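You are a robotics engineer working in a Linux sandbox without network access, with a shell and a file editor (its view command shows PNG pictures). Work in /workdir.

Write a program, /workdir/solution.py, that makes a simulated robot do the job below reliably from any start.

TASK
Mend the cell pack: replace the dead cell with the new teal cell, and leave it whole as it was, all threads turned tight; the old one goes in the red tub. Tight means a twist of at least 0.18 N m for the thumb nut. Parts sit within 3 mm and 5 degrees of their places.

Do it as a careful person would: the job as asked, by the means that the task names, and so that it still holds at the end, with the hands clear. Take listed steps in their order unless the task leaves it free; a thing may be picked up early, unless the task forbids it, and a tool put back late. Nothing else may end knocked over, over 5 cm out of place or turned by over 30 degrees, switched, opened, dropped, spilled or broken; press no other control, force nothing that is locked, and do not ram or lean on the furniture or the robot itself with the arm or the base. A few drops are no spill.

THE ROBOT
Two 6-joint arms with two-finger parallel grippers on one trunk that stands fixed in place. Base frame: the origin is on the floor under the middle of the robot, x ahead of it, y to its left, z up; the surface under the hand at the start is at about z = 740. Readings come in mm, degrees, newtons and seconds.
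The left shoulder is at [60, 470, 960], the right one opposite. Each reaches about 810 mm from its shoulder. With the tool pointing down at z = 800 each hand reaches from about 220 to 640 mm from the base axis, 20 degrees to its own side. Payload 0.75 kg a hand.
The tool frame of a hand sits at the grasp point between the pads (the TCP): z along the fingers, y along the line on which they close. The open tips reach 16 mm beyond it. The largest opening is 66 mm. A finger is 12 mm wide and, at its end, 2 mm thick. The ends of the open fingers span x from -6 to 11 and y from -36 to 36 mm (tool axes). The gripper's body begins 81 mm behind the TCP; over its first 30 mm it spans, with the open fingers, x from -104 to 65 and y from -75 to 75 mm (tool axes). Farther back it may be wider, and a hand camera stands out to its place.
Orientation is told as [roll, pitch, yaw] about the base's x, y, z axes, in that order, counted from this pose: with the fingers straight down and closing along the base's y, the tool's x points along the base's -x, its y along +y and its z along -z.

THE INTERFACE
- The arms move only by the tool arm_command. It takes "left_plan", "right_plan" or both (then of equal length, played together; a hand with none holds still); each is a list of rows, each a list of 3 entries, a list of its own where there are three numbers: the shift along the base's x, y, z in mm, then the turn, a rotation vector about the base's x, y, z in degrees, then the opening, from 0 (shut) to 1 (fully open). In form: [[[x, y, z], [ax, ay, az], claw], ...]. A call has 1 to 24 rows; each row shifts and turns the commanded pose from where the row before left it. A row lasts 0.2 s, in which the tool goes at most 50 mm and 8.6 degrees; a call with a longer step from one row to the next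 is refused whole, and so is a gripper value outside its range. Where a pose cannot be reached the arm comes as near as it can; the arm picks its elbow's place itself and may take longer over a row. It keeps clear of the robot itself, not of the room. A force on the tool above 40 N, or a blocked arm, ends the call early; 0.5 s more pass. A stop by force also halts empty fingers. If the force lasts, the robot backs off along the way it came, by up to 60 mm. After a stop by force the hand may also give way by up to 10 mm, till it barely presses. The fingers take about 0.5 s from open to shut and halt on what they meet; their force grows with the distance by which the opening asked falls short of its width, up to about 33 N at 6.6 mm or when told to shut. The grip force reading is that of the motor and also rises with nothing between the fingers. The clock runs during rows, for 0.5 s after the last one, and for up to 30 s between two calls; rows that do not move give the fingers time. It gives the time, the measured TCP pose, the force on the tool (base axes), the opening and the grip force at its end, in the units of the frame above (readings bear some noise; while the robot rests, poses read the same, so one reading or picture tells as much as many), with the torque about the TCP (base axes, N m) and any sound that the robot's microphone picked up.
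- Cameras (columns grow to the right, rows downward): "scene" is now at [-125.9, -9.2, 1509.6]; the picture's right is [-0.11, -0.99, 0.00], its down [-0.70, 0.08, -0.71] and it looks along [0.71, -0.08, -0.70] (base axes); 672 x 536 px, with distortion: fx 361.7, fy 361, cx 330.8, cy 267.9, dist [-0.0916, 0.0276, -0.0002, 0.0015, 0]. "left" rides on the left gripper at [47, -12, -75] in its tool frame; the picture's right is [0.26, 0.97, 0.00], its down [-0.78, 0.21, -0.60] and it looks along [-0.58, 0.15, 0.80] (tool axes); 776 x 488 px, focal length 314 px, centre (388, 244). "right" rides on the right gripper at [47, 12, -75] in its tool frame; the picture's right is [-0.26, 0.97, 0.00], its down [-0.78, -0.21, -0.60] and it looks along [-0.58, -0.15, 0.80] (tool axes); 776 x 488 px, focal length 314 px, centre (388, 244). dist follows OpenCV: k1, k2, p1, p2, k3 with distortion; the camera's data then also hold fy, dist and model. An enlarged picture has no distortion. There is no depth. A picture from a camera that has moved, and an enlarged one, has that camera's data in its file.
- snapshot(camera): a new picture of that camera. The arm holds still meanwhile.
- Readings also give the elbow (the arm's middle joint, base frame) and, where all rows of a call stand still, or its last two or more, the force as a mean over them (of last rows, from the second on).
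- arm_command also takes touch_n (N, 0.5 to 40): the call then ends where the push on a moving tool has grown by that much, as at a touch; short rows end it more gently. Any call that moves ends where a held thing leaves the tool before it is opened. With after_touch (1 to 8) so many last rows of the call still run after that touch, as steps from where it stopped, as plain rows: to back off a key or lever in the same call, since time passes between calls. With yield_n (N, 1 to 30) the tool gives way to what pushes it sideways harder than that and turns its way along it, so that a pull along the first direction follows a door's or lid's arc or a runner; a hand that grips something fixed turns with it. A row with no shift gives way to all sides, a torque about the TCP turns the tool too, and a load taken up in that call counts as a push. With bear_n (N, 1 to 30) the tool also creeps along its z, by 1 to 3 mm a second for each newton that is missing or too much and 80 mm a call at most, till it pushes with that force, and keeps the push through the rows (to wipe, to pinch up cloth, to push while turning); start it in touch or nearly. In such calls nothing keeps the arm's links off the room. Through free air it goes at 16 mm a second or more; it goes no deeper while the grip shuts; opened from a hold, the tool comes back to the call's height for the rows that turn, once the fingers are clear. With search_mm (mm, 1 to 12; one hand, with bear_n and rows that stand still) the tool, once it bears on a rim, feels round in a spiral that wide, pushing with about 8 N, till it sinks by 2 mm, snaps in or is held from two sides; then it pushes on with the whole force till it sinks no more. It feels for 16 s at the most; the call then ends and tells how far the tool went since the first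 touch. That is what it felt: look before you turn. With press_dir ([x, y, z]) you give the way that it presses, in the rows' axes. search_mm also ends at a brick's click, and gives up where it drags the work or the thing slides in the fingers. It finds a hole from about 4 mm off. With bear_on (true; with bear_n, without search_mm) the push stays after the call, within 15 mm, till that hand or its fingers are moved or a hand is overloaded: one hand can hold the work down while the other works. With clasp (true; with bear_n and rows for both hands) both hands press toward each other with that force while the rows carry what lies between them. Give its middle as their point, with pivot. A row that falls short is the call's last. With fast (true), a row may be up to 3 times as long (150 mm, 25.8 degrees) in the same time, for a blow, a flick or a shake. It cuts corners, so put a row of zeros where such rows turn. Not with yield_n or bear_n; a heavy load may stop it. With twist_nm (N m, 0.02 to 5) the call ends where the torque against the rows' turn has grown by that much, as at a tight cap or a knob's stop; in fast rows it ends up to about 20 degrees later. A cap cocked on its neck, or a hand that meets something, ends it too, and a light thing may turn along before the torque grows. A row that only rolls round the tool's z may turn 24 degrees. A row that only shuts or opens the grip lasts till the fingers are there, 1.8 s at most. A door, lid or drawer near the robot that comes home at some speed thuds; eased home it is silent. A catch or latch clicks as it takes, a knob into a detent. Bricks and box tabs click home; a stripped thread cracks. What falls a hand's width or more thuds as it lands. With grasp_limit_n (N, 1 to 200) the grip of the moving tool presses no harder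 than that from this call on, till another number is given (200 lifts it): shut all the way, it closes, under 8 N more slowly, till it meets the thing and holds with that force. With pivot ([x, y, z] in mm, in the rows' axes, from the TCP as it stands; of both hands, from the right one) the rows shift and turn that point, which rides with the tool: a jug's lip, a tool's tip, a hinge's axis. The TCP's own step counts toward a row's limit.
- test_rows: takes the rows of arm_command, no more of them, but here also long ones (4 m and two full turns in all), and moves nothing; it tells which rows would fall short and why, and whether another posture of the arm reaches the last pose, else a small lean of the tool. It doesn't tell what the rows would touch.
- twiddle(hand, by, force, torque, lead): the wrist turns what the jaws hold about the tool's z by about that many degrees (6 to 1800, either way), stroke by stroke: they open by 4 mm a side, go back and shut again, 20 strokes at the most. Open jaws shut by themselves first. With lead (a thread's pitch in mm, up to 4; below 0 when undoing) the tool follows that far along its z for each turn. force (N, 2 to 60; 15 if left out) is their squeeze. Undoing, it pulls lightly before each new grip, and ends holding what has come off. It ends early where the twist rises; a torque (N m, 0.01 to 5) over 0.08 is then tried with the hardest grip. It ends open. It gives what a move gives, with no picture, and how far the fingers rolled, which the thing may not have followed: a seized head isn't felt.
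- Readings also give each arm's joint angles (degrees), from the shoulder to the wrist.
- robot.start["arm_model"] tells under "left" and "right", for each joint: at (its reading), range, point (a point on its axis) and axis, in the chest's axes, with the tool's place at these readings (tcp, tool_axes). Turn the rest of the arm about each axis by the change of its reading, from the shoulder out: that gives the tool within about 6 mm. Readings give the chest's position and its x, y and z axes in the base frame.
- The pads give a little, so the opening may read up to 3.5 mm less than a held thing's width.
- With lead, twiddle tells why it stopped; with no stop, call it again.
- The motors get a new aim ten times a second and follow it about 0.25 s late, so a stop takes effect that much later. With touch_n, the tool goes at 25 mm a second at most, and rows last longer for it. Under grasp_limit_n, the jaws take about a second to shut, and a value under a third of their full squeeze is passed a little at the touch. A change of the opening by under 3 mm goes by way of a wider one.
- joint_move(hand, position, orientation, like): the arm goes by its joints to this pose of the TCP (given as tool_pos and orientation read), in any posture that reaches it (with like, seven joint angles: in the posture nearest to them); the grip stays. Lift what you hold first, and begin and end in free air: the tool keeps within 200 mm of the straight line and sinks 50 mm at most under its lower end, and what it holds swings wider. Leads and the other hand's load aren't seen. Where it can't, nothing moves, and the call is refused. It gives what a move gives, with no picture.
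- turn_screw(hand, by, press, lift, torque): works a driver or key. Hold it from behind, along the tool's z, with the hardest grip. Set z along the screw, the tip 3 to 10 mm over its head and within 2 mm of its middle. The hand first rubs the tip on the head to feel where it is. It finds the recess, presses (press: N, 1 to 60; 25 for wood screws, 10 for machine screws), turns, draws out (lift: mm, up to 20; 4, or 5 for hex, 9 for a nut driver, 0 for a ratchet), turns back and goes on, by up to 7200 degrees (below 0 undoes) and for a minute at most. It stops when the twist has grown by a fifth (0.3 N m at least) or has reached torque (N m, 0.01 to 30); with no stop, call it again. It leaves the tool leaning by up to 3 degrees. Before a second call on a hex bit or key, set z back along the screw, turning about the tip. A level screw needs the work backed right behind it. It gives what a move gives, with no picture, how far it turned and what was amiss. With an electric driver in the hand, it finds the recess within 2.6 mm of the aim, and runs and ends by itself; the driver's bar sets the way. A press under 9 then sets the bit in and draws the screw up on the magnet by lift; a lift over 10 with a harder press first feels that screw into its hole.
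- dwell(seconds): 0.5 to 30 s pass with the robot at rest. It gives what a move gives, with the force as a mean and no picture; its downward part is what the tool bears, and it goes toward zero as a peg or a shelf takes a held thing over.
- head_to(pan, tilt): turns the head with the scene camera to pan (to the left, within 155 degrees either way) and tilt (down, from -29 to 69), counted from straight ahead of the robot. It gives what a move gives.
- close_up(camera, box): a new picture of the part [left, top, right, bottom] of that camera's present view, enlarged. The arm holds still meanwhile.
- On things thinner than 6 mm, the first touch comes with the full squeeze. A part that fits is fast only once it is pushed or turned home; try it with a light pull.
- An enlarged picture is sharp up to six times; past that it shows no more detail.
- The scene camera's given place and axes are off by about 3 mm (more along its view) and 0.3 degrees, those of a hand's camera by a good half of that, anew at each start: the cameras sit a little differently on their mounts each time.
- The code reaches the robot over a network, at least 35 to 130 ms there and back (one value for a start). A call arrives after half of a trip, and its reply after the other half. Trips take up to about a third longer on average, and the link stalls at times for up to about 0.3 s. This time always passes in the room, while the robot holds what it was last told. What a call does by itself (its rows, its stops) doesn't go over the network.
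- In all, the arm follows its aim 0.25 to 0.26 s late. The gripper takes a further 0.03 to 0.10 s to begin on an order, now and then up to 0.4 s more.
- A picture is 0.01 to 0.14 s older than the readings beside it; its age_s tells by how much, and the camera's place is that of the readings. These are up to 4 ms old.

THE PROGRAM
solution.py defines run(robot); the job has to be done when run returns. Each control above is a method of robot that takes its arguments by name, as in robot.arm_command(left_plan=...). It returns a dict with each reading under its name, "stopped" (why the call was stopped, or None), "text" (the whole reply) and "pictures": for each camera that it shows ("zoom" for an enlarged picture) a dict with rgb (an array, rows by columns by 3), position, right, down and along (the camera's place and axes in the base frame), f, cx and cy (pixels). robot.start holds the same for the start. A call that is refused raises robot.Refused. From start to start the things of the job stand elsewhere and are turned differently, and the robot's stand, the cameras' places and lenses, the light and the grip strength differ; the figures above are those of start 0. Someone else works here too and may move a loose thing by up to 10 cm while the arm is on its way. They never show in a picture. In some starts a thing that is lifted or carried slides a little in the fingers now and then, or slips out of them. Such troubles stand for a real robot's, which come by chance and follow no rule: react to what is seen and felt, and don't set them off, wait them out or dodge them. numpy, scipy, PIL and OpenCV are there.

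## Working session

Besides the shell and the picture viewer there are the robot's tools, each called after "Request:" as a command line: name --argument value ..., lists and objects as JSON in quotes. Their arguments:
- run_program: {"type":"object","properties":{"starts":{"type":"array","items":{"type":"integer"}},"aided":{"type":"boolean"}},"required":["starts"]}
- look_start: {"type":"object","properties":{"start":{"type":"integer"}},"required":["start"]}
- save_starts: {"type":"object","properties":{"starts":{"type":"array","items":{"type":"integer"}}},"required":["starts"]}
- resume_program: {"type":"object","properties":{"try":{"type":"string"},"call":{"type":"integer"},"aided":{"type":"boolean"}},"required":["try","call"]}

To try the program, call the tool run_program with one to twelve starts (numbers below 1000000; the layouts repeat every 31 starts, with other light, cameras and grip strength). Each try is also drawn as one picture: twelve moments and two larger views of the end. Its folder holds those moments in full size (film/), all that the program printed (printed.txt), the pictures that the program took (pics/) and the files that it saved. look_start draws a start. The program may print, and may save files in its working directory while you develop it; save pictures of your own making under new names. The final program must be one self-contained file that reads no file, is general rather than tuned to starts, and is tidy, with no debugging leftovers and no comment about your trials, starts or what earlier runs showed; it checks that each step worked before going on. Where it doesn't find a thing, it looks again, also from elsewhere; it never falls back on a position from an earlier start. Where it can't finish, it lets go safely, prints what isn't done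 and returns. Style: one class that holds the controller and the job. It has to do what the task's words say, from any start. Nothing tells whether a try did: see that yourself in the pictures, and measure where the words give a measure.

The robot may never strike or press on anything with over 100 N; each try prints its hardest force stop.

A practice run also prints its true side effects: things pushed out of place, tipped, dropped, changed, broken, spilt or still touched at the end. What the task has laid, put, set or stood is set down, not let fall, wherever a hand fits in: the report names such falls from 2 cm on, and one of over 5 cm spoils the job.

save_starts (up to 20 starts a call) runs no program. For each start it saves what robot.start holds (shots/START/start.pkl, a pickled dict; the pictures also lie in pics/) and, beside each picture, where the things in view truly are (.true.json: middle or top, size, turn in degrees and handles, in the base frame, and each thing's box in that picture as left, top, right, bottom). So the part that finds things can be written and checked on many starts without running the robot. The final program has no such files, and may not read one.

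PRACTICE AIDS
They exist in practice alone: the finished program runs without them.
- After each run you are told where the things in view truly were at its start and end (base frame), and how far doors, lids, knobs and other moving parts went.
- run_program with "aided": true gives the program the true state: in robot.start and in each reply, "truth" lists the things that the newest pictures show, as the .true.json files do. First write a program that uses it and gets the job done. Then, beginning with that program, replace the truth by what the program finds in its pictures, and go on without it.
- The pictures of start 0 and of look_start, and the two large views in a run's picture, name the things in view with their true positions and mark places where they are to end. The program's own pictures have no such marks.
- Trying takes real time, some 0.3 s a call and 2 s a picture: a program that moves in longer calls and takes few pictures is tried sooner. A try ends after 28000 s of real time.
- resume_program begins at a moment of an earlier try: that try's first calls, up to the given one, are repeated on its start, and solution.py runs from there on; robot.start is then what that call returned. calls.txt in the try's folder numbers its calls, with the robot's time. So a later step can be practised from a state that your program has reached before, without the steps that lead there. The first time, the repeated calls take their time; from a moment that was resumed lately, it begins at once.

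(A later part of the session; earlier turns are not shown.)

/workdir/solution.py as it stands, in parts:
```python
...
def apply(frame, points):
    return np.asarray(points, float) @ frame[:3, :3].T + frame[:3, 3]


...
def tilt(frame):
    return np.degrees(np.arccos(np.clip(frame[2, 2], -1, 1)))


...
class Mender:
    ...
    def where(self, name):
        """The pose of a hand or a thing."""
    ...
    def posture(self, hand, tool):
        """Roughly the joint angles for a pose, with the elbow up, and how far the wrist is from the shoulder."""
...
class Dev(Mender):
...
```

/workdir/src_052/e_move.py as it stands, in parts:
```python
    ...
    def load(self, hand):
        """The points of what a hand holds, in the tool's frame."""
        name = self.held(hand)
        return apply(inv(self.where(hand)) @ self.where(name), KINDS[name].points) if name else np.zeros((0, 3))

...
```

Request:
run_program --starts '[1021,1025,1026,1027,1028,1029,1030,1031,1041,1052,1044,1038]' --aided true

```text
start 1021: the program ran to its end; ended at 954 s after 465 calls; force stops 0; side effects: none; picture: runs/054_start1021/film.png
truly, at the start (base frame, mm): cell pack base middle [421.0, 50.0, 794.0], turned -57.0 degrees; teal cell middle [386.0, 104.0, 785.0], turned -57.0 degrees; teal cell middle [400.0, 83.0, 785.0], turned -57.0 degrees; teal cell middle [414.0, 61.0, 785.0], turned -57.0 degrees; teal cell middle [531.0, -105.0, 772.0], turned 59.0 degrees; teal cell middle [442.0, 17.0, 785.0], turned -57.0 degrees; teal cell middle [456.0, -5.0, 785.0], turned -57.0 degrees; cell spacer middle [421.0, 50.0, 805.0], turned -57.0 degrees; charge board middle [421.0, 49.0, 823.0], turned -57.0 degrees; pack cover middle [421.0, 50.0, 832.0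], turned -57.0 degrees; thumb nut middle [369.0, 130.0, 844.0], turned -57.0 degrees; thumb nut middle [473.0, -31.0, 844.0], turned -57.0 degrees; dead cell middle [428.0, 39.0, 785.0], turned -57.0 degrees; red tub top [382.0, -228.0, 744.0], turned -90.0 degrees; reject tub middle [382.0, -228.0, 757.0], turned -90.0 degrees; turbine casing middle [362.0, 425.0, 762.0], turned 180.0 degrees
truly, at the end (base frame, mm): cell pack base middle [423.0, 53.0, 794.0], turned -57.0 degrees; teal cell middle [387.0, 108.0, 785.0], turned -57.0 degrees; teal cell middle [401.0, 86.0, 785.0], turned -57.0 degrees; teal cell middle [415.0, 64.0, 785.0], turned -57.0 degrees; teal cell middle [429.0, 42.0, 785.0], turned 107.0 degrees; teal cell middle [444.0, 20.0, 785.0], turned -57.0 degrees; teal cell middle [458.0, -1.0, 785.0], turned -57.0 degrees; cell spacer middle [423.0, 53.0, 805.0], turned -57.0 degrees; charge board middle [422.0, 52.0, 823.0], turned -57.0 degrees; pack cover middle [422.0, 53.0, 832.0], turned -57.0 degrees; thumb nut middle [370.0, 134.0, 844.0], turned -148.0 degrees; thumb nut middle [475.0, -27.0, 844.0], turned -113.0 degrees; dead cell middle [389.0, -232.0, 753.0], turned -154.0 degrees; red tub top [382.0, -228.0, 744.0], turned -90.0 degrees; spacer ring middle [337.0, 532.0, 760.0], turned -90.0 degrees; spacer ring middle [395.0, 532.0, 760.0], turned -90.0 degrees

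start 1025: the program ran to its end; ended at 979 s after 465 calls; force stops 0; side effects: none; picture: runs/054_start1025/film.png
truly, at the start (base frame, mm): cell pack base middle [491.0, 88.0, 794.0], turned -110.0 degrees; teal cell middle [514.0, 149.0, 785.0], turned -110.0 degrees; teal cell middle [505.0, 124.0, 785.0], turned -110.0 degrees; teal cell middle [496.0, 100.0, 785.0], turned -110.0 degrees; teal cell middle [570.0, -81.0, 781.0], turned -5.0 degrees; teal cell middle [478.0, 51.0, 785.0], turned -110.0 degrees; teal cell middle [468.0, 27.0, 785.0], turned -110.0 degrees; cell spacer middle [491.0, 88.0, 805.0], turned -110.0 degrees; charge board middle [491.0, 88.0, 823.0], turned -110.0 degrees; pack cover middle [491.0, 88.0, 832.0], turned -110.0 degrees; thumb nut middle [525.0, 178.0, 844.0], turned -110.0 degrees; thumb nut middle [458.0, -2.0, 844.0], turned -110.0 degrees; dead cell middle [487.0, 75.0, 785.0], turned -110.0 degrees; red tub top [382.0, -128.0, 744.0], turned -90.0 degrees; reject tub middle [382.0, -128.0, 757.0], turned -90.0 degrees; cell holder middle [576.0, -135.0, 750.0], turned -91.0 degrees
truly, at the end (base frame, mm): cell pack base middle [491.0, 89.0, 794.0], turned -110.0 degrees; teal cell middle [514.0, 150.0, 785.0], turned -110.0 degrees; teal cell middle [505.0, 125.0, 785.0], turned -110.0 degrees; teal cell middle [496.0, 101.0, 785.0], turned -111.0 degrees; teal cell middle [487.0, 77.0, 785.0], turned 15.0 degrees; teal cell middle [478.0, 53.0, 785.0], turned -110.0 degrees; teal cell middle [469.0, 28.0, 785.0], turned -110.0 degrees; cell spacer middle [491.0, 90.0, 805.0], turned -110.0 degrees; charge board middle [491.0, 89.0, 823.0], turned -110.0 degrees; pack cover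 middle [492.0, 88.0, 832.0], turned -110.0 degrees; thumb nut middle [525.0, 179.0, 844.0], turned 110.0 degrees; thumb nut middle [458.0, -1.0, 844.0], turned 171.0 degrees; dead cell middle [375.0, -148.0, 753.0], turned 169.0 degrees; red tub top [382.0, -128.0, 744.0], turned -90.0 degrees; turbine casing middle [362.0, 525.0, 762.0], turned -180.0 degrees; spacer ring middle [337.0, 632.0, 760.0], turned -90.0 degrees

start 1026: the program ran to its end; ended at 991 s after 491 calls; force stops 0; side effects: none; picture: runs/054_start1026/film.png
truly, at the start (base frame, mm): cell pack base middle [499.0, 179.0, 794.0], turned -79.0 degrees; teal cell middle [486.0, 242.0, 785.0], turned -79.0 degrees; teal cell middle [491.0, 217.0, 785.0], turned -79.0 degrees; teal cell middle [496.0, 191.0, 785.0], turned -79.0 degrees; teal cell middle [596.0, 44.0, 772.0], turned -41.0 degrees; teal cell middle [506.0, 140.0, 785.0], turned -79.0 degrees; teal cell middle [511.0, 115.0, 785.0], turned -79.0 degrees; cell spacer middle [499.0, 179.0, 805.0], turned -79.0 degrees; charge board middle [498.0, 179.0, 823.0], turned -79.0 degrees; pack cover middle [499.0, 179.0, 832.0], turned -79.0 degrees; thumb nut middle [481.0, 273.0, 844.0], turned -79.0 degrees; thumb nut middle [516.0, 84.0, 844.0], turned -79.0 degrees; dead cell middle [501.0, 166.0, 785.0], turned -79.0 degrees; red tub top [382.0, -128.0, 744.0], turned -90.0 degrees; reject tub middle [382.0, -128.0, 757.0], turned -90.0 degrees; cell holder middle [537.0, -128.0, 750.0], turned -90.0 degrees
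truly, at the end (base frame, mm): cell pack base middle [500.0, 180.0, 794.0], turned -79.0 degrees; teal cell middle [488.0, 244.0, 785.0], turned -79.0 degrees; teal cell middle [492.0, 218.0, 785.0], turned -79.0 degrees; teal cell middle [497.0, 193.0, 785.0], turned -79.0 degrees; teal cell middle [502.0, 168.0, 785.0], turned 148.0 degrees; teal cell middle [507.0, 142.0, 785.0], turned -79.0 degrees; teal cell middle [512.0, 117.0, 785.0], turned -79.0 degrees; cell spacer middle [500.0, 180.0, 805.0], turned -79.0 degrees; charge board middle [499.0, 180.0, 823.0], turned -79.0 degrees; pack cover middle [500.0, 180.0, 832.0], turned -79.0 degrees; thumb nut middle [482.0, 275.0, 844.0], turned -155.0 degrees; thumb nut middle [518.0, 86.0, 844.0], turned -172.0 degrees; dead cell middle [384.0, -149.0, 753.0], turned 179.0 degrees; red tub top [382.0, -128.0, 744.0], turned -90.0 degrees; turbine casing middle [362.0, 525.0, 762.0], turned -180.0 degrees; spacer ring middle [337.0, 632.0, 760.0], turned -90.0 degrees

start 1027: the program ran to its end; ended at 957 s after 461 calls; force stops 0; side effects: none; picture: runs/054_start1027/film.png
truly, at the start (base frame, mm): cell pack base middle [401.0, 121.0, 794.0], turned -56.0 degrees; teal cell middle [365.0, 175.0, 785.0], turned -56.0 degrees; teal cell middle [379.0, 153.0, 785.0], turned -56.0 degrees; teal cell middle [394.0, 131.0, 785.0], turned -56.0 degrees; teal cell middle [397.0, -44.0, 772.0], turned -13.0 degrees; teal cell middle [423.0, 88.0, 785.0], turned -56.0 degrees; teal cell middle [437.0, 67.0, 785.0], turned -56.0 degrees; cell spacer middle [401.0, 121.0, 805.0], turned -56.0 degrees; charge board middle [400.0, 120.0, 823.0], turned -56.0 degrees; pack cover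 middle [401.0, 121.0, 832.0], turned -56.0 degrees; thumb nut middle [347.0, 200.0, 844.0], turned -56.0 degrees; thumb nut middle [454.0, 41.0, 844.0], turned -56.0 degrees; dead cell middle [408.0, 110.0, 785.0], turned -56.0 degrees; red tub top [382.0, -228.0, 744.0], turned -90.0 degrees; reject tub middle [382.0, -228.0, 757.0], turned -90.0 degrees; turbine casing middle [362.0, 425.0, 762.0], turned 180.0 degrees
truly, at the end (base frame, mm): cell pack base middle [403.0, 121.0, 794.0], turned -56.0 degrees; teal cell middle [367.0, 175.0, 785.0], turned -56.0 degrees; teal cell middle [382.0, 154.0, 785.0], turned -56.0 degrees; teal cell middle [396.0, 132.0, 785.0], turned -56.0 degrees; teal cell middle [411.0, 111.0, 785.0], turned -2.0 degrees; teal cell middle [426.0, 89.0, 785.0], turned -56.0 degrees; teal cell middle [440.0, 68.0, 785.0], turned -56.0 degrees; cell spacer middle [404.0, 121.0, 805.0], turned -56.0 degrees; charge board middle [403.0, 121.0, 823.0], turned -56.0 degrees; pack cover middle [404.0, 121.0, 832.0], turned -56.0 degrees; thumb nut middle [349.0, 201.0, 844.0], turned -147.0 degrees; thumb nut middle [457.0, 42.0, 844.0], turned -123.0 degrees; dead cell middle [379.0, -224.0, 753.0], turned -164.0 degrees; red tub top [382.0, -228.0, 744.0], turned -90.0 degrees; spacer ring middle [337.0, 532.0, 760.0], turned -90.0 degrees; spacer ring middle [395.0, 532.0, 760.0], turned -90.0 degrees
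302 the first nut is not where it was put_on>pick>seize>hover><genexpr>>confirm

start 1028: the program ran to its end; ended at 961 s after 428 calls; force stops 0; side effects: none; picture: runs/054_start1028/film.png
truly, at the start (base frame, mm): cell pack base middle [475.0, 215.0, 794.0], turned -106.0 degrees; teal cell middle [494.0, 278.0, 785.0], turned -106.0 degrees; teal cell middle [486.0, 253.0, 785.0], turned -106.0 degrees; teal cell middle [479.0, 228.0, 785.0], turned -106.0 degrees; teal cell middle [639.0, 115.0, 772.0], turned 174.0 degrees; teal cell middle [464.0, 178.0, 785.0], turned -106.0 degrees; teal cell middle [457.0, 153.0, 785.0], turned -106.0 degrees; cell spacer middle [475.0, 215.0, 805.0], turned -106.0 degrees; charge board middle [475.0, 216.0, 823.0], turned -106.0 degrees; pack cover middle [475.0, 215.0, 832.0], turned -106.0 degrees; thumb nut middle [502.0, 308.0, 844.0], turned -106.0 degrees; thumb nut middle [449.0, 123.0, 844.0], turned -106.0 degrees; dead cell middle [472.0, 203.0, 785.0], turned -106.0 degrees; red tub top [432.0, -28.0, 744.0], turned -90.0 degrees; reject tub middle [432.0, -28.0, 757.0], turned -90.0 degrees; cell holder middle [587.0, -28.0, 750.0], turned -90.0 degrees
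truly, at the end (base frame, mm): cell pack base middle [478.0, 215.0, 794.0], turned -107.0 degrees; teal cell middle [497.0, 277.0, 785.0], turned -107.0 degrees; teal cell middle [489.0, 252.0, 785.0], turned -107.0 degrees; teal cell middle [482.0, 227.0, 785.0], turned -107.0 degrees; teal cell middle [474.0, 203.0, 785.0], turned -137.0 degrees; teal cell middle [467.0, 178.0, 785.0], turned -107.0 degrees; teal cell middle [459.0, 153.0, 785.0], turned -107.0 degrees; cell spacer middle [478.0, 215.0, 805.0], turned -107.0 degrees; charge board middle [478.0, 215.0, 823.0], turned -107.0 degrees; pack cover middle [478.0, 215.0, 832.0], turned -107.0 degrees; thumb nut middle [506.0, 307.0, 844.0], turned 162.0 degrees; thumb nut middle [450.0, 123.0, 844.0], turned 141.0 degrees; dead cell middle [446.0, -47.0, 753.0], turned 77.0 degrees; red tub top [432.0, -28.0, 744.0], turned -90.0 degrees; turbine casing middle [412.0, 625.0, 762.0], turned 180.0 degrees; spacer ring middle [387.0, 732.0, 760.0], turned -90.0 degrees

start 1029: the program ran to its end; ended at 986 s after 482 calls; force stops 0; side effects: none; picture: runs/054_start1029/film.png
truly, at the start (base frame, mm): cell pack base middle [427.0, 100.0, 794.0], turned -79.0 degrees; teal cell middle [414.0, 164.0, 785.0], turned -79.0 degrees; teal cell middle [419.0, 139.0, 785.0], turned -79.0 degrees; teal cell middle [424.0, 113.0, 785.0], turned -79.0 degrees; teal cell middle [572.0, -11.0, 772.0], turned 123.0 degrees; teal cell middle [434.0, 62.0, 785.0], turned -79.0 degrees; teal cell middle [440.0, 37.0, 785.0], turned -79.0 degrees; cell spacer middle [427.0, 100.0, 805.0], turned -79.0 degrees; charge board middle [426.0, 100.0, 823.0], turned -79.0 degrees; pack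 cover middle [427.0, 100.0, 832.0], turned -79.0 degrees; thumb nut middle [408.0, 195.0, 844.0], turned -79.0 degrees; thumb nut middle [446.0, 6.0, 844.0], turned -79.0 degrees; dead cell middle [429.0, 88.0, 785.0], turned -79.0 degrees; red tub top [382.0, -128.0, 744.0], turned -90.0 degrees; reject tub middle [382.0, -128.0, 757.0], turned -90.0 degrees; turbine casing middle [362.0, 525.0, 762.0], turned -180.0 degrees
truly, at the end (base frame, mm): cell pack base middle [428.0, 101.0, 794.0], turned -78.0 degrees; teal cell middle [415.0, 165.0, 785.0], turned -78.0 degrees; teal cell middle [420.0, 139.0, 785.0], turned -78.0 degrees; teal cell middle [426.0, 114.0, 785.0], turned -78.0 degrees; teal cell middle [431.0, 89.0, 785.0], turned -164.0 degrees; teal cell middle [436.0, 63.0, 785.0], turned -78.0 degrees; teal cell middle [442.0, 38.0, 785.0], turned -78.0 degrees; cell spacer middle [429.0, 102.0, 805.0], turned -78.0 degrees; charge board middle [427.0, 102.0, 823.0], turned -78.0 degrees; pack cover middle [429.0, 101.0, 832.0], turned -78.0 degrees; thumb nut middle [408.0, 195.0, 844.0], turned -164.0 degrees; thumb nut middle [448.0, 8.0, 844.0], turned -136.0 degrees; dead cell middle [376.0, -146.0, 753.0], turned 168.0 degrees; red tub top [382.0, -128.0, 744.0], turned -90.0 degrees; turbine casing middle [362.0, 525.0, 762.0], turned -180.0 degrees; spacer ring middle [337.0, 632.0, 760.0], turned -90.0 degrees
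297 the cover is not where it was put_on>pick>seize>hover><genexpr>>confirm

start 1030: the program ran to its end; ended at 1072 s after 492 calls; force stops 0; side effects: none; picture: runs/054_start1030/film.png
truly, at the start (base frame, mm): cell pack base middle [401.0, 105.0, 794.0], turned -102.0 degrees; teal cell middle [414.0, 169.0, 785.0], turned -102.0 degrees; teal cell middle [409.0, 143.0, 785.0], turned -102.0 degrees; teal cell middle [404.0, 118.0, 785.0], turned -102.0 degrees; teal cell middle [484.0, -93.0, 772.0], turned -130.0 degrees; teal cell middle [393.0, 67.0, 785.0], turned -102.0 degrees; teal cell middle [388.0, 42.0, 785.0], turned -102.0 degrees; cell spacer middle [401.0, 105.0, 805.0], turned -102.0 degrees; charge board middle [401.0, 105.0, 823.0], turned -102.0 degrees; pack cover middle [401.0, 105.0, 832.0], turned -102.0 degrees; thumb nut middle [420.0, 199.0, 844.0], turned -102.0 degrees; thumb nut middle [382.0, 11.0, 844.0], turned -102.0 degrees; dead cell middle [398.0, 93.0, 785.0], turned -102.0 degrees; red tub top [382.0, -228.0, 744.0], turned -90.0 degrees; reject tub middle [382.0, -228.0, 757.0], turned -90.0 degrees; cell holder middle [537.0, -228.0, 750.0], turned -90.0 degrees
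truly, at the end (base frame, mm): cell pack base middle [400.0, 106.0, 794.0], turned -101.0 degrees; teal cell middle [413.0, 169.0, 785.0], turned -101.0 degrees; teal cell middle [407.0, 144.0, 785.0], turned -101.0 degrees; teal cell middle [402.0, 118.0, 785.0], turned -101.0 degrees; teal cell middle [398.0, 93.0, 785.0], turned -131.0 degrees; teal cell middle [392.0, 67.0, 785.0], turned -101.0 degrees; teal cell middle [387.0, 42.0, 785.0], turned -101.0 degrees; cell spacer middle [400.0, 106.0, 805.0], turned -101.0 degrees; charge board middle [399.0, 106.0, 823.0], turned -101.0 degrees; pack cover middle [400.0, 105.0, 832.0], turned -101.0 degrees; thumb nut middle [419.0, 200.0, 844.0], turned 165.0 degrees; thumb nut middle [381.0, 11.0, 844.0], turned 92.0 degrees; dead cell middle [388.0, -233.0, 753.0], turned -154.0 degrees; red tub top [382.0, -228.0, 744.0], turned -90.0 degrees; spacer ring middle [337.0, 532.0, 760.0], turned -90.0 degrees; spacer ring middle [395.0, 532.0, 760.0], turned -90.0 degrees
258 the board is not where it was put_on>pick>seize>hover><genexpr>>confirm

start 1031: the program ran to its end; ended at 954 s after 448 calls; force stops 0; side effects: none; picture: runs/054_start1031/film.png
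truly, at the start (base frame, mm): cell pack base middle [497.0, 155.0, 794.0], turned -76.0 degrees; teal cell middle [481.0, 218.0, 785.0], turned -76.0 degrees; teal cell middle [487.0, 193.0, 785.0], turned -76.0 degrees; teal cell middle [494.0, 168.0, 785.0], turned -76.0 degrees; teal cell middle [593.0, -54.0, 772.0], turned -11.0 degrees; teal cell middle [506.0, 118.0, 785.0], turned -76.0 degrees; teal cell middle [513.0, 92.0, 785.0], turned -76.0 degrees; cell spacer middle [497.0, 155.0, 805.0], turned -76.0 degrees; charge board middle [496.0, 155.0, 823.0], turned -76.0 degrees; pack cover middle [497.0, 155.0, 832.0], turned -76.0 degrees; thumb nut middle [473.0, 248.0, 844.0], turned -76.0 degrees; thumb nut middle [520.0, 62.0, 844.0], turned -76.0 degrees; dead cell middle [500.0, 143.0, 785.0], turned -76.0 degrees; red tub top [382.0, -78.0, 744.0], turned -90.0 degrees; reject tub middle [382.0, -78.0, 757.0], turned -90.0 degrees; cell holder middle [537.0, -78.0, 750.0], turned -90.0 degrees
truly, at the end (base frame, mm): cell pack base middle [496.0, 155.0, 794.0], turned -76.0 degrees; teal cell middle [480.0, 218.0, 785.0], turned -76.0 degrees; teal cell middle [486.0, 193.0, 785.0], turned -76.0 degrees; teal cell middle [493.0, 168.0, 785.0], turned -76.0 degrees; teal cell middle [499.0, 143.0, 785.0], turned 39.0 degrees; teal cell middle [505.0, 118.0, 785.0], turned -76.0 degrees; teal cell middle [512.0, 93.0, 785.0], turned -76.0 degrees; cell spacer middle [496.0, 156.0, 805.0], turned -76.0 degrees; charge board middle [496.0, 155.0, 823.0], turned -76.0 degrees; pack cover middle [496.0, 155.0, 832.0], turned -76.0 degrees; thumb nut middle [472.0, 249.0, 844.0], turned -146.0 degrees; thumb nut middle [519.0, 62.0, 844.0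], turned 178.0 degrees; dead cell middle [372.0, -102.0, 753.0], turned 171.0 degrees; red tub top [382.0, -78.0, 744.0], turned -90.0 degrees; turbine casing middle [362.0, 575.0, 762.0], turned 180.0 degrees; spacer ring middle [337.0, 682.0, 760.0], turned -90.0 degrees

start 1041: the program ran to its end; ended at 1053 s after 493 calls; force stops 0; side effects: none; picture: runs/054_start1041/film.png
truly, at the start (base frame, mm): cell pack base middle [560.0, 164.0, 794.0], turned -124.0 degrees; teal cell middle [596.0, 218.0, 785.0], turned -124.0 degrees; teal cell middle [581.0, 196.0, 785.0], turned -124.0 degrees; teal cell middle [567.0, 175.0, 785.0], turned -124.0 degrees; teal cell middle [694.0, -72.0, 772.0], turned -179.0 degrees; teal cell middle [538.0, 132.0, 785.0], turned -124.0 degrees; teal cell middle [523.0, 110.0, 785.0], turned -124.0 degrees; cell spacer middle [560.0, 164.0, 805.0], turned -124.0 degrees; charge board middle [559.0, 164.0, 823.0], turned -124.0 degrees; pack cover middle [560.0, 164.0, 832.0], turned -124.0 degrees; thumb nut middle [613.0, 243.0, 844.0], turned -124.0 degrees; thumb nut middle [506.0, 84.0, 844.0], turned -124.0 degrees; dead cell middle [552.0, 153.0, 785.0], turned -124.0 degrees; red tub top [510.0, -36.0, 744.0], turned 10.0 degrees; reject tub middle [510.0, -36.0, 757.0], turned 10.0 degrees; turbine casing middle [462.0, 475.0, 762.0], turned -180.0 degrees
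truly, at the end (base frame, mm): cell pack base middle [559.0, 165.0, 794.0], turned -124.0 degrees; teal cell middle [595.0, 218.0, 785.0], turned -124.0 degrees; teal cell middle [581.0, 197.0, 785.0], turned -124.0 degrees; teal cell middle [566.0, 175.0, 785.0], turned -124.0 degrees; teal cell middle [552.0, 154.0, 785.0], turned -88.0 degrees; teal cell middle [537.0, 133.0, 785.0], turned -124.0 degrees; teal cell middle [523.0, 111.0, 785.0], turned -124.0 degrees; cell spacer middle [559.0, 165.0, 805.0], turned -124.0 degrees; charge board middle [559.0, 165.0, 823.0], turned -124.0 degrees; pack cover middle [559.0, 165.0, 832.0], turned -124.0 degrees; thumb nut middle [613.0, 244.0, 844.0], turned 108.0 degrees; thumb nut middle [505.0, 85.0, 844.0], turned 115.0 degrees; dead cell middle [537.0, -43.0, 753.0], turned 71.0 degrees; red tub top [510.0, -36.0, 744.0], turned 10.0 degrees; spacer ring middle [437.0, 582.0, 760.0], turned -90.0 degrees; turbine casing middle [462.0, 475.0, 762.0], turned -180.0 degrees
29 the left hand has met something bring_pack_near>shift_pack>seize>descend>settle>settle

start 1052: the program ran to its end; ended at 956 s after 446 calls; force stops 0; side effects: none; picture: runs/054_start1052/film.png
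truly, at the start (base frame, mm): cell pack base middle [421.0, 50.0, 794.0], turned -57.0 degrees; teal cell middle [386.0, 105.0, 785.0], turned -57.0 degrees; teal cell middle [400.0, 83.0, 785.0], turned -57.0 degrees; teal cell middle [414.0, 61.0, 785.0], turned -57.0 degrees; teal cell middle [531.0, -105.0, 772.0], turned 59.0 degrees; teal cell middle [442.0, 17.0, 785.0], turned -57.0 degrees; teal cell middle [456.0, -5.0, 785.0], turned -57.0 degrees; cell spacer middle [421.0, 50.0, 805.0], turned -57.0 degrees; charge board middle [421.0, 50.0, 823.0], turned -57.0 degrees; pack cover middle [421.0, 50.0, 832.0], turned -57.0 degrees; thumb nut middle [369.0, 131.0, 844.0], turned -57.0 degrees; thumb nut middle [473.0, -31.0, 844.0], turned -57.0 degrees; dead cell middle [428.0, 39.0, 785.0], turned -57.0 degrees; red tub top [382.0, -228.0, 744.0], turned -90.0 degrees; reject tub middle [382.0, -228.0, 757.0], turned -90.0 degrees; cell holder middle [537.0, -228.0, 750.0], turned -90.0 degrees
truly, at the end (base frame, mm): cell pack base middle [424.0, 53.0, 794.0], turned -57.0 degrees; teal cell middle [389.0, 107.0, 785.0], turned -57.0 degrees; teal cell middle [403.0, 86.0, 785.0], turned -57.0 degrees; teal cell middle [417.0, 64.0, 785.0], turned -57.0 degrees; teal cell middle [432.0, 42.0, 785.0], turned 112.0 degrees; teal cell middle [446.0, 20.0, 785.0], turned -57.0 degrees; teal cell middle [460.0, -1.0, 785.0], turned -57.0 degrees; cell spacer middle [425.0, 53.0, 805.0], turned -57.0 degrees; charge board middle [424.0, 53.0, 823.0], turned -57.0 degrees; pack cover middle [424.0, 53.0, 832.0], turned -57.0 degrees; thumb nut middle [372.0, 133.0, 844.0], turned -65.0 degrees; thumb nut middle [477.0, -27.0, 844.0], turned -64.0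 degrees; dead cell middle [390.0, -231.0, 753.0], turned 24.0 degrees; red tub top [382.0, -228.0, 744.0], turned -90.0 degrees; spacer ring middle [337.0, 532.0, 760.0], turned -90.0 degrees; spacer ring middle [395.0, 532.0, 760.0], turned -90.0 degrees

start 1044: the program ran to its end; ended at 984 s after 460 calls; force stops 0; side effects: none; picture: runs/054_start1044/film.png
truly, at the start (base frame, mm): cell pack base middle [377.0, 39.0, 794.0], turned -76.0 degrees; teal cell middle [361.0, 102.0, 785.0], turned -76.0 degrees; teal cell middle [367.0, 77.0, 785.0], turned -76.0 degrees; teal cell middle [373.0, 52.0, 785.0], turned -76.0 degrees; teal cell middle [548.0, -15.0, 772.0], turned -95.0 degrees; teal cell middle [386.0, 1.0, 785.0], turned -76.0 degrees; teal cell middle [392.0, -24.0, 785.0], turned -76.0 degrees; cell spacer middle [376.0, 39.0, 805.0], turned -76.0 degrees; charge board middle [376.0, 39.0, 823.0], turned -76.0 degrees; pack cover middle [377.0, 39.0, 832.0], turned -76.0 degrees; thumb nut middle [353.0, 132.0, 844.0], turned -76.0 degrees; thumb nut middle [400.0, -54.0, 844.0], turned -76.0 degrees; dead cell middle [380.0, 27.0, 785.0], turned -76.0 degrees; red tub top [382.0, -228.0, 744.0], turned -90.0 degrees; reject tub middle [382.0, -228.0, 757.0], turned -90.0 degrees; turbine casing middle [362.0, 425.0, 762.0], turned -180.0 degrees
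truly, at the end (base frame, mm): cell pack base middle [379.0, 41.0, 794.0], turned -75.0 degrees; teal cell middle [362.0, 104.0, 785.0], turned -75.0 degrees; teal cell middle [369.0, 78.0, 785.0], turned -75.0 degrees; teal cell middle [375.0, 53.0, 785.0], turned -75.0 degrees; teal cell middle [382.0, 28.0, 785.0], turned -38.0 degrees; teal cell middle [389.0, 3.0, 785.0], turned -75.0 degrees; teal cell middle [395.0, -22.0, 785.0], turned -75.0 degrees; cell spacer middle [379.0, 41.0, 805.0], turned -75.0 degrees; charge board middle [378.0, 41.0, 823.0], turned -75.0 degrees; pack cover middle [379.0, 41.0, 832.0], turned -75.0 degrees; thumb nut middle [354.0, 134.0, 844.0], turned -129.0 degrees; thumb nut middle [403.0, -52.0, 844.0], turned -66.0 degrees; dead cell middle [381.0, -225.0, 753.0], turned 15.0 degrees; red tub top [382.0, -228.0, 744.0], turned -90.0 degrees; spacer ring middle [337.0, 532.0, 760.0], turned -90.0 degrees; spacer ring middle [395.0, 532.0, 760.0], turned -90.0 degrees
254 the board is not where it was put_on>pick>seize>hover><genexpr>>confirm

start 1038: the program ran to its end; ended at 996 s after 470 calls; force stops 0; side effects: none; picture: runs/054_start1038/film.png
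truly, at the start (base frame, mm): cell pack base middle [453.0, 52.0, 794.0], turned -89.0 degrees; teal cell middle [451.0, 117.0, 785.0], turned -89.0 degrees; teal cell middle [452.0, 91.0, 785.0], turned -89.0 degrees; teal cell middle [452.0, 65.0, 785.0], turned -89.0 degrees; teal cell middle [565.0, -54.0, 772.0], turned 152.0 degrees; teal cell middle [454.0, 13.0, 785.0], turned -89.0 degrees; teal cell middle [454.0, -13.0, 785.0], turned -89.0 degrees; cell spacer middle [453.0, 52.0, 805.0], turned -89.0 degrees; charge board middle [452.0, 52.0, 823.0], turned -89.0 degrees; pack cover middle [453.0, 52.0, 832.0], turned -89.0 degrees; thumb nut middle [451.0, 148.0, 844.0], turned -89.0 degrees; thumb nut middle [455.0, -44.0, 844.0], turned -89.0 degrees; dead cell middle [453.0, 39.0, 785.0], turned -89.0 degrees; red tub top [382.0, -228.0, 744.0], turned -90.0 degrees; reject tub middle [382.0, -228.0, 757.0], turned -90.0 degrees; cell holder middle [537.0, -228.0, 750.0], turned -90.0 degrees
truly, at the end (base frame, mm): cell pack base middle [454.0, 52.0, 794.0], turned -89.0 degrees; teal cell middle [453.0, 117.0, 785.0], turned -89.0 degrees; teal cell middle [454.0, 92.0, 785.0], turned -89.0 degrees; teal cell middle [454.0, 66.0, 785.0], turned -89.0 degrees; teal cell middle [455.0, 39.0, 785.0], turned 161.0 degrees; teal cell middle [455.0, 14.0, 785.0], turned -89.0 degrees; teal cell middle [456.0, -12.0, 785.0], turned -89.0 degrees; cell spacer middle [455.0, 52.0, 805.0], turned -89.0 degrees; charge board middle [454.0, 52.0, 823.0], turned -88.0 degrees; pack cover middle [455.0, 52.0, 832.0], turned -88.0 degrees; thumb nut middle [452.0, 148.0, 844.0], turned 160.0 degrees; thumb nut middle [457.0, -43.0, 844.0], turned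 -143.0 degrees; dead cell middle [387.0, -235.0, 753.0], turned -165.0 degrees; red tub top [382.0, -228.0, 744.0], turned -90.0 degrees; spacer ring middle [337.0, 532.0, 760.0], turned -90.0 degrees; spacer ring middle [395.0, 532.0, 760.0], turned -90.0 degrees
```

```bash
cd /workdir && cat lg; sed -n '/MARK 2 /,/MARK 3 /p' runs/054_start1041/log.txt | cut -c1-200; sed -n '/MARK 16 /,$p' runs/054_start1041/log.txt | cut -c1-200
```

```text
#!/bin/bash
# lg RUN[_startK] [grep -v patterns]
d=$(ls -d /workdir/runs/$(printf %03d ${1%%_*})_start$([[ $1 == *_* ]] && echo ${1##*_} || echo '*') | head -1)
sed 's/ in pack//; s/  */ /g; s/\[ /[/g; s/ \]/]/g' $d/log.txt | cut -c1-${W:-170}
MARK 2 bring the pack within reach 23 t 38.8
  best_for_pack 23 [-60.  30.   0.   0.   0.   0.] 0.6s
  fit 26 left pack 451 0.99  [ 0.7 -1.8 -0.5 -0.2  0.   0.1]
the left hand has met something; trying again
  ! AT 29 bring_pack_near>shift_pack>seize>descend>settle>settle
  best_for_pack 30 [-60.  30.   0.   0.   0.   0.] 0.5s
  fit 33 left pack 567 1.00  [ 0.4  0.8  0.2  0.  -0.   0. ]
  settle 34 3 [-1.9  0.7 -2.3] [ 0.  -0.6  1.7 -0.  -0.3  0. ] F 9 4
  descend 37 left [556. 160. 839.] yaw -124 lean 0 [ 34.  59.  37.  -7.  84. -93.] 0.1s
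  fit 39 left pack 600 0.98  [-0.3  0.2 -0.1  0.2  0.  -0. ]
  seize 39 32.7 33.1 0.9s
  fit 41 left pack 577 0.96  [ 0.3  1.3 -0.1  0.8 -0.2 -0. ]
  fit 45 left pack 519 0.96  [-0.1 -1.7 -0.2  0.   0.  -0.2]
  best_spot 45 left cover 1.6 [395. 310. 740.] yaw -90 lean 0 0.8s
  best_spot 45 left board 4.8 [545. 385. 740.] yaw 0 lean 0 0.6s
MARK 3 bring the new cell within reach 45 t 70.3
MARK 16 put the pack back 474 t 1016.8
  fit 478 left pack 462 0.99  [ 0.3 -0.6 -0.3 -0.   0.1  0.2]
  settle 479 3 [-0.3  2.   1. ] [ 0.7 -0.4  0.9 -0.4 -0.5  0.3] F 6 5
  descend 482 left [499. 194. 840.] yaw -124 lean 1 [ 35.  41.  71.  -7.  68. -93.] 0.1s
  fit 484 left pack 590 0.97  [ 0.1 -0.1 -0.2  0.1 -0.   0. ]
  seize 484 32.8 32.8 1.2s
  fit 486 left pack 613 0.97  [-0.3 -1.   0.  -0.6  0.2 -0. ]
  fit 488 left pack 583 0.98  [ 0.1 -0.3 -0.  -0.2 -0.  -0. ]
  fit 492 left pack 495 1.00  [ 0.  -0.  -0.1  0.   0.  -0.1]
MARK 17 clear the hands 492 t 1046.8
MARK end 493 t 1052.5
cpu 151.813143008
```

```bash
cd /workdir && for n in 1021 1052 1044 1038 1030 1027; do grep -E "best_in_tub" runs/054_start$n/log.txt | tail -1; done; python3 - <<'E'
import json,glob,numpy as np
for r in ('053','054'):
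    print(r)
    for f in sorted(glob.glob('runs/%s_start1021/pics/*.json'%r)):
        d=json.load(open(f)); 
        if not isinstance(d,dict) or 'position' not in d: continue
        p=np.array(d['position']); n=f.split('/')[-1]
        if 225<int(n[:3])<290: print(n[:-5],p.round().astype(int).tolist() if p[2]<1300 else '',end='; ')
    print()
E
```

```text
  best_in_tub 212 [-19. -13.  11.] yaw -155 lean 52 1.6s
  best_in_tub 213 [-19. -12.  11.] yaw -156 lean 52 3.7s
  best_in_tub 207 [-13.   0.  11.] yaw -165 lean 52 1.7s
  best_in_tub 214 [-21.  -7.  11.] yaw -166 lean 54 2.6s
  best_in_tub 214 [-19. -13.  11.] yaw -155 lean 52 3.4s
  best_in_tub 206 [-13.  -0.  11.] yaw -165 lean 52 2.1s
053
229_left [283, 30, 870]; 234_left [342, 191, 967]; 236_left [344, 192, 934]; 241_left [345, 192, 1021]; 242_zoom ; 244_zoom ; 248_left [334, -116, 829]; 251_zoom ; 253_zoom ; 256_left [316, -123, 830]; 266_zoom ; 269_left [322, 75, 967]; 271_left [320, 76, 920]; 274_left [318, 77, 884]; 277_left [317, 77, 1018]; 279_left [344, 192, 1019]; 282_left [343, 191, 951]; 
054
226_left [336, 193, 969]; 229_left [499, 291, 856]; 235_left [500, 290, 871]; 240_left [345, 180, 968]; 242_left [344, 180, 934]; 247_left [342, 180, 1021]; 248_zoom ; 250_zoom ; 254_left [335, -115, 829]; 263_zoom ; 267_left [269, 80, 968]; 269_left [268, 81, 920]; 272_left [268, 80, 884]; 274_left [268, 81, 1018]; 276_left [347, 179, 1019]; 279_left [345, 179, 951]; 289_left [348, 178, 934]; 
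```

```bash
cd /workdir && python3 - <<'E'
import pickle,numpy as np
src=open('runs/054_start1041/solution.py').read()
exec(src)
d='runs/054_start1041/'
m=Dev.__new__(Dev); m.__dict__.update(pickle.load(open(d+'state_23.pkl','rb'))); m.__dict__.update(pickle.load(open(d+'views/0033.pkl','rb'))[2])
for n,h,mode,k,aim,ang,off in pickle.load(open(d+'moves.pkl','rb')):
    if 23<n<46:
        m.arms[h].angles=ang; T=inv(m.where('pack'))@m.where(h)
        print(n,mode,k,ang.round(1),(aim-ang).round(2),apply(T,(0,0,16)).round(1),round(180-tilt(T),1),round(m.posture(h,m.where(h))[1]))
print(m.arms['left'].limits)
E
sed -n 24,40p runs/054_start1041/calls.txt
```

```text
24 None 2 [ 23.3  38.   61.4  -4.7  77.4 -48.6] [-0.07 -2.63  0.17  0.07 -0.48 -0.04] [-93.7 -62.2 156.4] 2.9 549
25 None 9 [ 34.3  54.7  34.6  -6.8  87.4 -93.3] [ 0.23 -0.91 -0.01 -0.18 -0.24  0.29] [ -0.8   1.1 133.6] 1.8 593
27 None 7 [ 34.5  57.2  39.2  -7.1  82.1 -92.7] [ 0.11  0.42 -1.84  0.07  1.12  0.26] [ 0.5 -1.7 84.2] 0.1 588
28 settle 4 [ 34.6  57.3  39.4  -7.1  81.3 -92.7] [ 0.01 -1.92 -1.06  0.06  0.84  0.01] [ 0.4  0.  82.3] 0.6 588
29 settle 4 [ 34.5  56.3  40.1  -7.1  81.1 -92.7] [ 0.04 -2.57 -1.5   0.    1.39  0.01] [ 0.1  0.2 88.6] 1.1 587
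30 settle 5 [ 34.5  52.1  39.2  -7.1  84.2 -92.7] [ 0.03 -3.08 -1.31  0.03  0.87  0.07] [ -0.1  -0.3 135.7] 3.0 588
31 settle 2 [ 34.5  52.1  39.2  -7.1  84.2 -92.7] [ 0.02 -3.04 -1.28  0.02  0.89  0.02] [  0.1  -0.1 136.4] 3.1 588
32 settle 3 [ 34.3  53.5  37.2  -6.9  86.1 -92.7] [ 0.04 -0.03 -2.45  0.05  1.64  0.1 ] [ -1.9  -1.6 132.2] 1.8 591
34 settle 7 [ 34.4  58.2  36.6  -6.9  83.2 -92.5] [ 0.24 -0.29 -1.17 -0.04  0.92  0.13] [-0.1  2.9 87.4] 0.6 591
35 settle 4 [ 34.5  58.2  37.5  -6.9  83.2 -92.7] [-0.05 -1.71 -0.84  0.02  0.77 -0.12] [ 0.4 -1.4 82.5] 0.4 590
36 settle 4 [ 34.5  58.2  36.3  -6.9  83.8 -92.8] [ 0.04 -1.75 -0.66 -0.06  0.3   0.09] [ 0.   1.8 89. ] 0.3 592
37 settle 4 [ 34.4  58.6  36.6  -6.8  83.6 -92.8] [ 0.04 -0.3  -1.15 -0.09  1.04  0.03] [-0.1  0.3 83.4] 0.3 591
38 None 2 [ 34.4  58.7  36.6  -6.8  83.5 -92.8] [ 0.04 -0.38 -1.14 -0.08  1.17  0.07] [-0.2  0.6 82.7] 0.2 591
40 None 15 [ 34.9  40.8  70.7  -6.9  67.1 -91.7] [ 0.39 -3.31  0.24  0.    0.76 -0.18] [  6.  -64.3  83.5] 0.1 526
42 None 1 [ 34.9  40.8  70.8  -6.9  67.3 -92. ] [-0.   -1.5  -0.95 -0.03  0.66  0.29] [  6.  -65.6  83. ] 0.3 526
43 None 2 [ 34.8  40.7  70.5  -6.9  67.5 -92. ] [ 0.04 -1.49 -0.64 -0.03  0.45  0.28] [  5.7 -64.7  84.6] 0.2 527
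44 None 5 [ 34.8  37.5  66.6  -6.8  75.1 -92. ] [ 0.03 -2.91 -1.3  -0.06  0.73  0.25] [  5.9 -66.  133.8] 0.7 537
[[-175.  175.]
 [-104.   70.]
 [   2.  178.]
 [-175.  175.]
 [-105.  126.]
 [-175.  175.]]
24 41.4 s arm_command
25 43.9 s arm_command
26 44.1 s snapshot
27 46.5 s arm_command
28 47.9 s arm_command
29 49.3 s arm_command
30 51.0 s arm_command
31 52.5 s arm_command
32 53.8 s arm_command
33 53.9 s snapshot
34 56.2 s arm_command
35 57.7 s arm_command
36 59.1 s arm_command
37 60.5 s arm_command
38 61.7 s arm_command
39 61.9 s snapshot
40 65.9 s arm_command
```

```bash
cd /workdir && cat exp_tight.py exp_curve.py; ls -d runs/04[5-9]* runs/050*; for r in runs/046*; do diff <(sed -n '/def tighten/,/def put_pack_back/p' $r/solution.py) <(sed -n '/def tighten/,/def put_pack_back/p' solution.py); grep -n "^TIGHT" $r/solution.py; grep -v -E "^  (fit|settle|descend)" $r/log.txt | cut -c1-220 | head -50; done
```

```text
def experiment(m):
    h=m.main; arm=m.arms[h]
    def mz(n=6): 
        v=[]
        for _ in range(n): m.command(h,[arm.aim]); v.append(m.reading[h+'_moment'][2])
        return np.mean(v)
    def tr(name):
        m.robot.snapshot(camera='scene'); T=m.robot.truth; p=m.where(name)[:3,3]
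        base=[t for t in T if t['name']=='cell pack base'][0]
        nuts=[t for t in T if t['name']=='thumb nut' and norm(np.array(t['centre'])[:2]-p[:2])<40]
        if not nuts:
            m.robot.snapshot(camera=h); nuts=[t for t in m.robot.truth if t['name']=='thumb nut' and norm(np.array(t['centre'])[:2]-p[:2])<40]
        return base['yaw'], nuts[0]['yaw']
    for name in NUTS:
        m.reach_for_nut(name); m.roll(h,40,100,12)
        goal = m.where("pack") @ tool_at(m.places[name][:3, 3] + (0, 0, 21), heading(-(inv(m.where("pack")) @ m.where(h))[:3, 0]))
        m.descend(h,goal); m.relax(h)
        m.roll(h,40,95,3); z=mz(10); print(name,'free (same way)','%.3f'%z, tr(name))
        m.grip(h,0); b0,n0=tr(name)
        for k in range(1,22):
            m.roll(h,0,95-2*k,2); v=mz()-z; b,n=tr(name)
            print(' aim',2*k,'J6 %.1f'%(95-arm.angles[5]*arm.sense),'Mz %.3f'%v,'pack',b-b0,'nut-pack',wrap((n-b)-(n0-b0)),'grip',m.reading[h+'_grip_force'])
            if abs(b-b0)>4 or abs(v)>0.42: break
        m.relax(h); m.grip(h,44); m.rise(h); m.confirm(m.look(h),'pack')
def experiment(m):
    h=m.main; arm=m.arms[h]
    def mz(n=3): 
        v=[m.reading[h+'_moment'][2]]
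        for _ in range(n): m.command(h,[arm.aim]); v.append(m.reading[h+'_moment'][2])
        return np.array(v)
    def tr(name):
        m.robot.snapshot(camera=h); T=m.robot.truth; p=m.where(name)[:3,3]
        base=[t for t in T if t['name']=='cell pack base'][0]
        nuts=[t for t in T if t['name']=='thumb nut' and norm(np.array(t['centre'])[:2]-p[:2])<40]
        return base['yaw'], nuts[0]['yaw'], nuts[0]
    for name in NUTS:
        m.reach_for_nut(name); m.roll(h,40,0,12)
        goal = m.where("pack") @ tool_at(m.places[name][:3, 3] + (0, 0, 21), heading(-(inv(m.where("pack")) @ m.where(h))[:3, 0]))
        m.descend(h,goal); m.relax(h)
        b0,n0,t=tr(name); print(t); m.grip(h,0)
        for a in list(range(3,31,3))+[45,60,75,90]+list(range(87,-25,-4)):
            m.roll(h,0,a,2); v=mz(); b,n,_=tr(name)
            print(' aim',a,'lag %.1f'%(arm.angles[5]*arm.sense-a),'Mz',v,'%.2f'%v.mean(),'pack',b-b0,'nut',wrap((n-b)-(n0-b0)))
        m.relax(h); m.grip(h,44); m.rise(h); m.confirm(m.look(h),'pack')
runs/045_start406
runs/046_start406
runs/047_start405
runs/048_start406
runs/049_start408
runs/050_start408
137:TIGHT = 0.24     # the twist, in N m, with which it is done up
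  roll 440 [-95.5   1.5 149. ] J6 0 Mz -0.02 o 39.9 0.0s
{'name': 'thumb nut', 'centre': [414.0, 305.0, 844.0], 'size': [25.0, 25.0, 15.0], 'yaw': -163.0, 'tilt': 0, 'foot_top_z': [837.0, 852.0]}
  roll 449 [-96.   -1.1 119. ] J6 2 Mz -0.24 o 23.5 0.0s
 aim 3 lag -0.6 Mz [-0.24 -0.12 -0.11 -0.1 ] -0.14 pack 0.0 nut 1.0
  roll 454 [-96.   -1.2 119. ] J6 4 Mz -0.5 o 23.5 0.0s
 aim 6 lag -1.0 Mz [-0.5  -0.37 -0.32 -0.23] -0.35 pack 0.0 nut 3.0
  roll 459 [-96.   -1.2 119.1] J6 8 Mz -0.29 o 23.5 0.0s
 aim 9 lag -0.3 Mz [-0.29 -0.26 -0.25 -0.14] -0.24 pack 0.0 nut 7.0
  roll 464 [-96.   -1.2 119.1] J6 11 Mz -0.39 o 23.5 0.0s
 aim 12 lag -0.5 Mz [-0.39 -0.25 -0.24 -0.21] -0.27 pack 0.0 nut 9.0
  roll 469 [-95.9  -1.3 119.1] J6 14 Mz -0.28 o 23.5 0.0s
 aim 15 lag -0.2 Mz [-0.28 -0.21 -0.11 -0.12] -0.18 pack 0.0 nut 13.0
  roll 474 [-95.8  -1.7 119. ] J6 17 Mz -0.37 o 23.5 0.0s
 aim 18 lag -0.2 Mz [-0.37 -0.26 -0.19 -0.12] -0.24 pack 0.0 nut 16.0
  roll 479 [-95.8  -1.8 118.8] J6 20 Mz -0.31 o 23.5 0.0s
 aim 21 lag -0.6 Mz [-0.31 -0.26 -0.17 -0.16] -0.23 pack 0.0 nut 18.0
  roll 484 [-95.8  -1.8 118.9] J6 23 Mz -0.21 o 23.5 0.0s
 aim 24 lag -0.3 Mz [-0.21 -0.13 -0.06 -0.11] -0.13 pack 0.0 nut 22.0
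  roll 489 [-95.8  -1.9 119. ] J6 26 Mz -0.18 o 23.5 0.0s
 aim 27 lag -0.1 Mz [-0.18 -0.11 -0.09 -0.06] -0.11 pack 0.0 nut 25.0
  roll 494 [-95.8  -1.9 118.9] J6 29 Mz -0.13 o 23.5 0.0s
 aim 30 lag -0.3 Mz [-0.13 -0.08 -0.1  -0.08] -0.10 pack 0.0 nut 27.0
  roll 499 [-95.8  -1.9 119. ] J6 44 Mz -0.13 o 23.5 0.0s
 aim 45 lag -0.1 Mz [-0.13 -0.01 -0.06 -0.04] -0.06 pack 0.0 nut 43.0
  roll 504 [-95.8  -1.9 119.1] J6 59 Mz -0.07 o 23.5 0.0s
 aim 60 lag -0.3 Mz [-0.07 -0.05  0.01  0.  ] -0.03 pack 0.0 nut 58.0
  roll 509 [-95.7  -1.8 119.1] J6 74 Mz -0.1 o 23.5 0.0s
 aim 75 lag -0.3 Mz [-0.1  -0.08 -0.1  -0.11] -0.10 pack 0.0 nut 73.0
  roll 514 [-95.7  -1.8 119.2] J6 90 Mz -0.03 o 23.5 0.0s
 aim 90 lag -0.0 Mz [-0.03  0.02  0.01 -0.01] -0.00 pack 0.0 nut 88.0
  roll 519 [-95.7  -1.7 119.1] J6 88 Mz -0.01 o 23.5 0.0s
 aim 87 lag 0.3 Mz [-0.01 -0.02 -0.01 -0.02] -0.01 pack 0.0 nut 86.0
  roll 524 [-95.7  -1.6 119.2] J6 83 Mz -0.03 o 23.5 0.0s
 aim 83 lag 0.1 Mz [-0.03 -0.03 -0.03 -0.07] -0.04 pack 0.0 nut 82.0
  roll 529 [-95.7  -1.7 119.1] J6 80 Mz 0.08 o 23.5 0.0s
 aim 79 lag 0.3 Mz [ 0.08  0.09  0.   -0.04] 0.03 pack 0.0 nut 78.0
  roll 534 [-95.8  -1.7 119.1] J6 75 Mz 0.02 o 23.5 0.0s
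 aim 75 lag 0.1 Mz [ 0.02 -0.03  0.    0.  ] -0.00 pack 0.0 nut 74.0
  roll 539 [-95.8  -1.6 119.1] J6 72 Mz 0.1 o 23.5 0.0s
 aim 71 lag 0.6 Mz [0.1  0.1  0.1  0.13] 0.11 pack 0.0 nut 70.0
  roll 544 [-95.8  -1.7 119.1] J6 67 Mz 0.04 o 23.5 0.0s
 aim 67 lag 0.2 Mz [ 0.04 -0.02  0.01 -0.01] 0.00 pack 0.0 nut 66.0
  roll 549 [-95.8  -1.5 119.1] J6 64 Mz 0.14 o 23.5 0.0s
 aim 63 lag 0.2 Mz [ 0.14  0.07  0.02 -0.01] 0.06 pack 0.0 nut 62.0
  roll 554 [-95.8  -1.5 119.1] J6 59 Mz 0.06 o 23.5 0.0s
 aim 59 lag 0.0 Mz [0.06 0.06 0.03 0.03] 0.04 pack 0.0 nut 59.0
  roll 559 [-95.7  -1.4 119. ] J6 55 Mz 0.1 o 23.5 0.0s
 aim 55 lag 0.3 Mz [0.1  0.12 0.1  0.06] 0.10 pack 0.0 nut 55.0
  roll 564 [-95.8  -1.5 119.1] J6 52 Mz 0.09 o 23.5 0.0s
 aim 51 lag 0.4 Mz [0.09 0.1  0.05 0.06] 0.07 pack 0.0 nut 51.0
```

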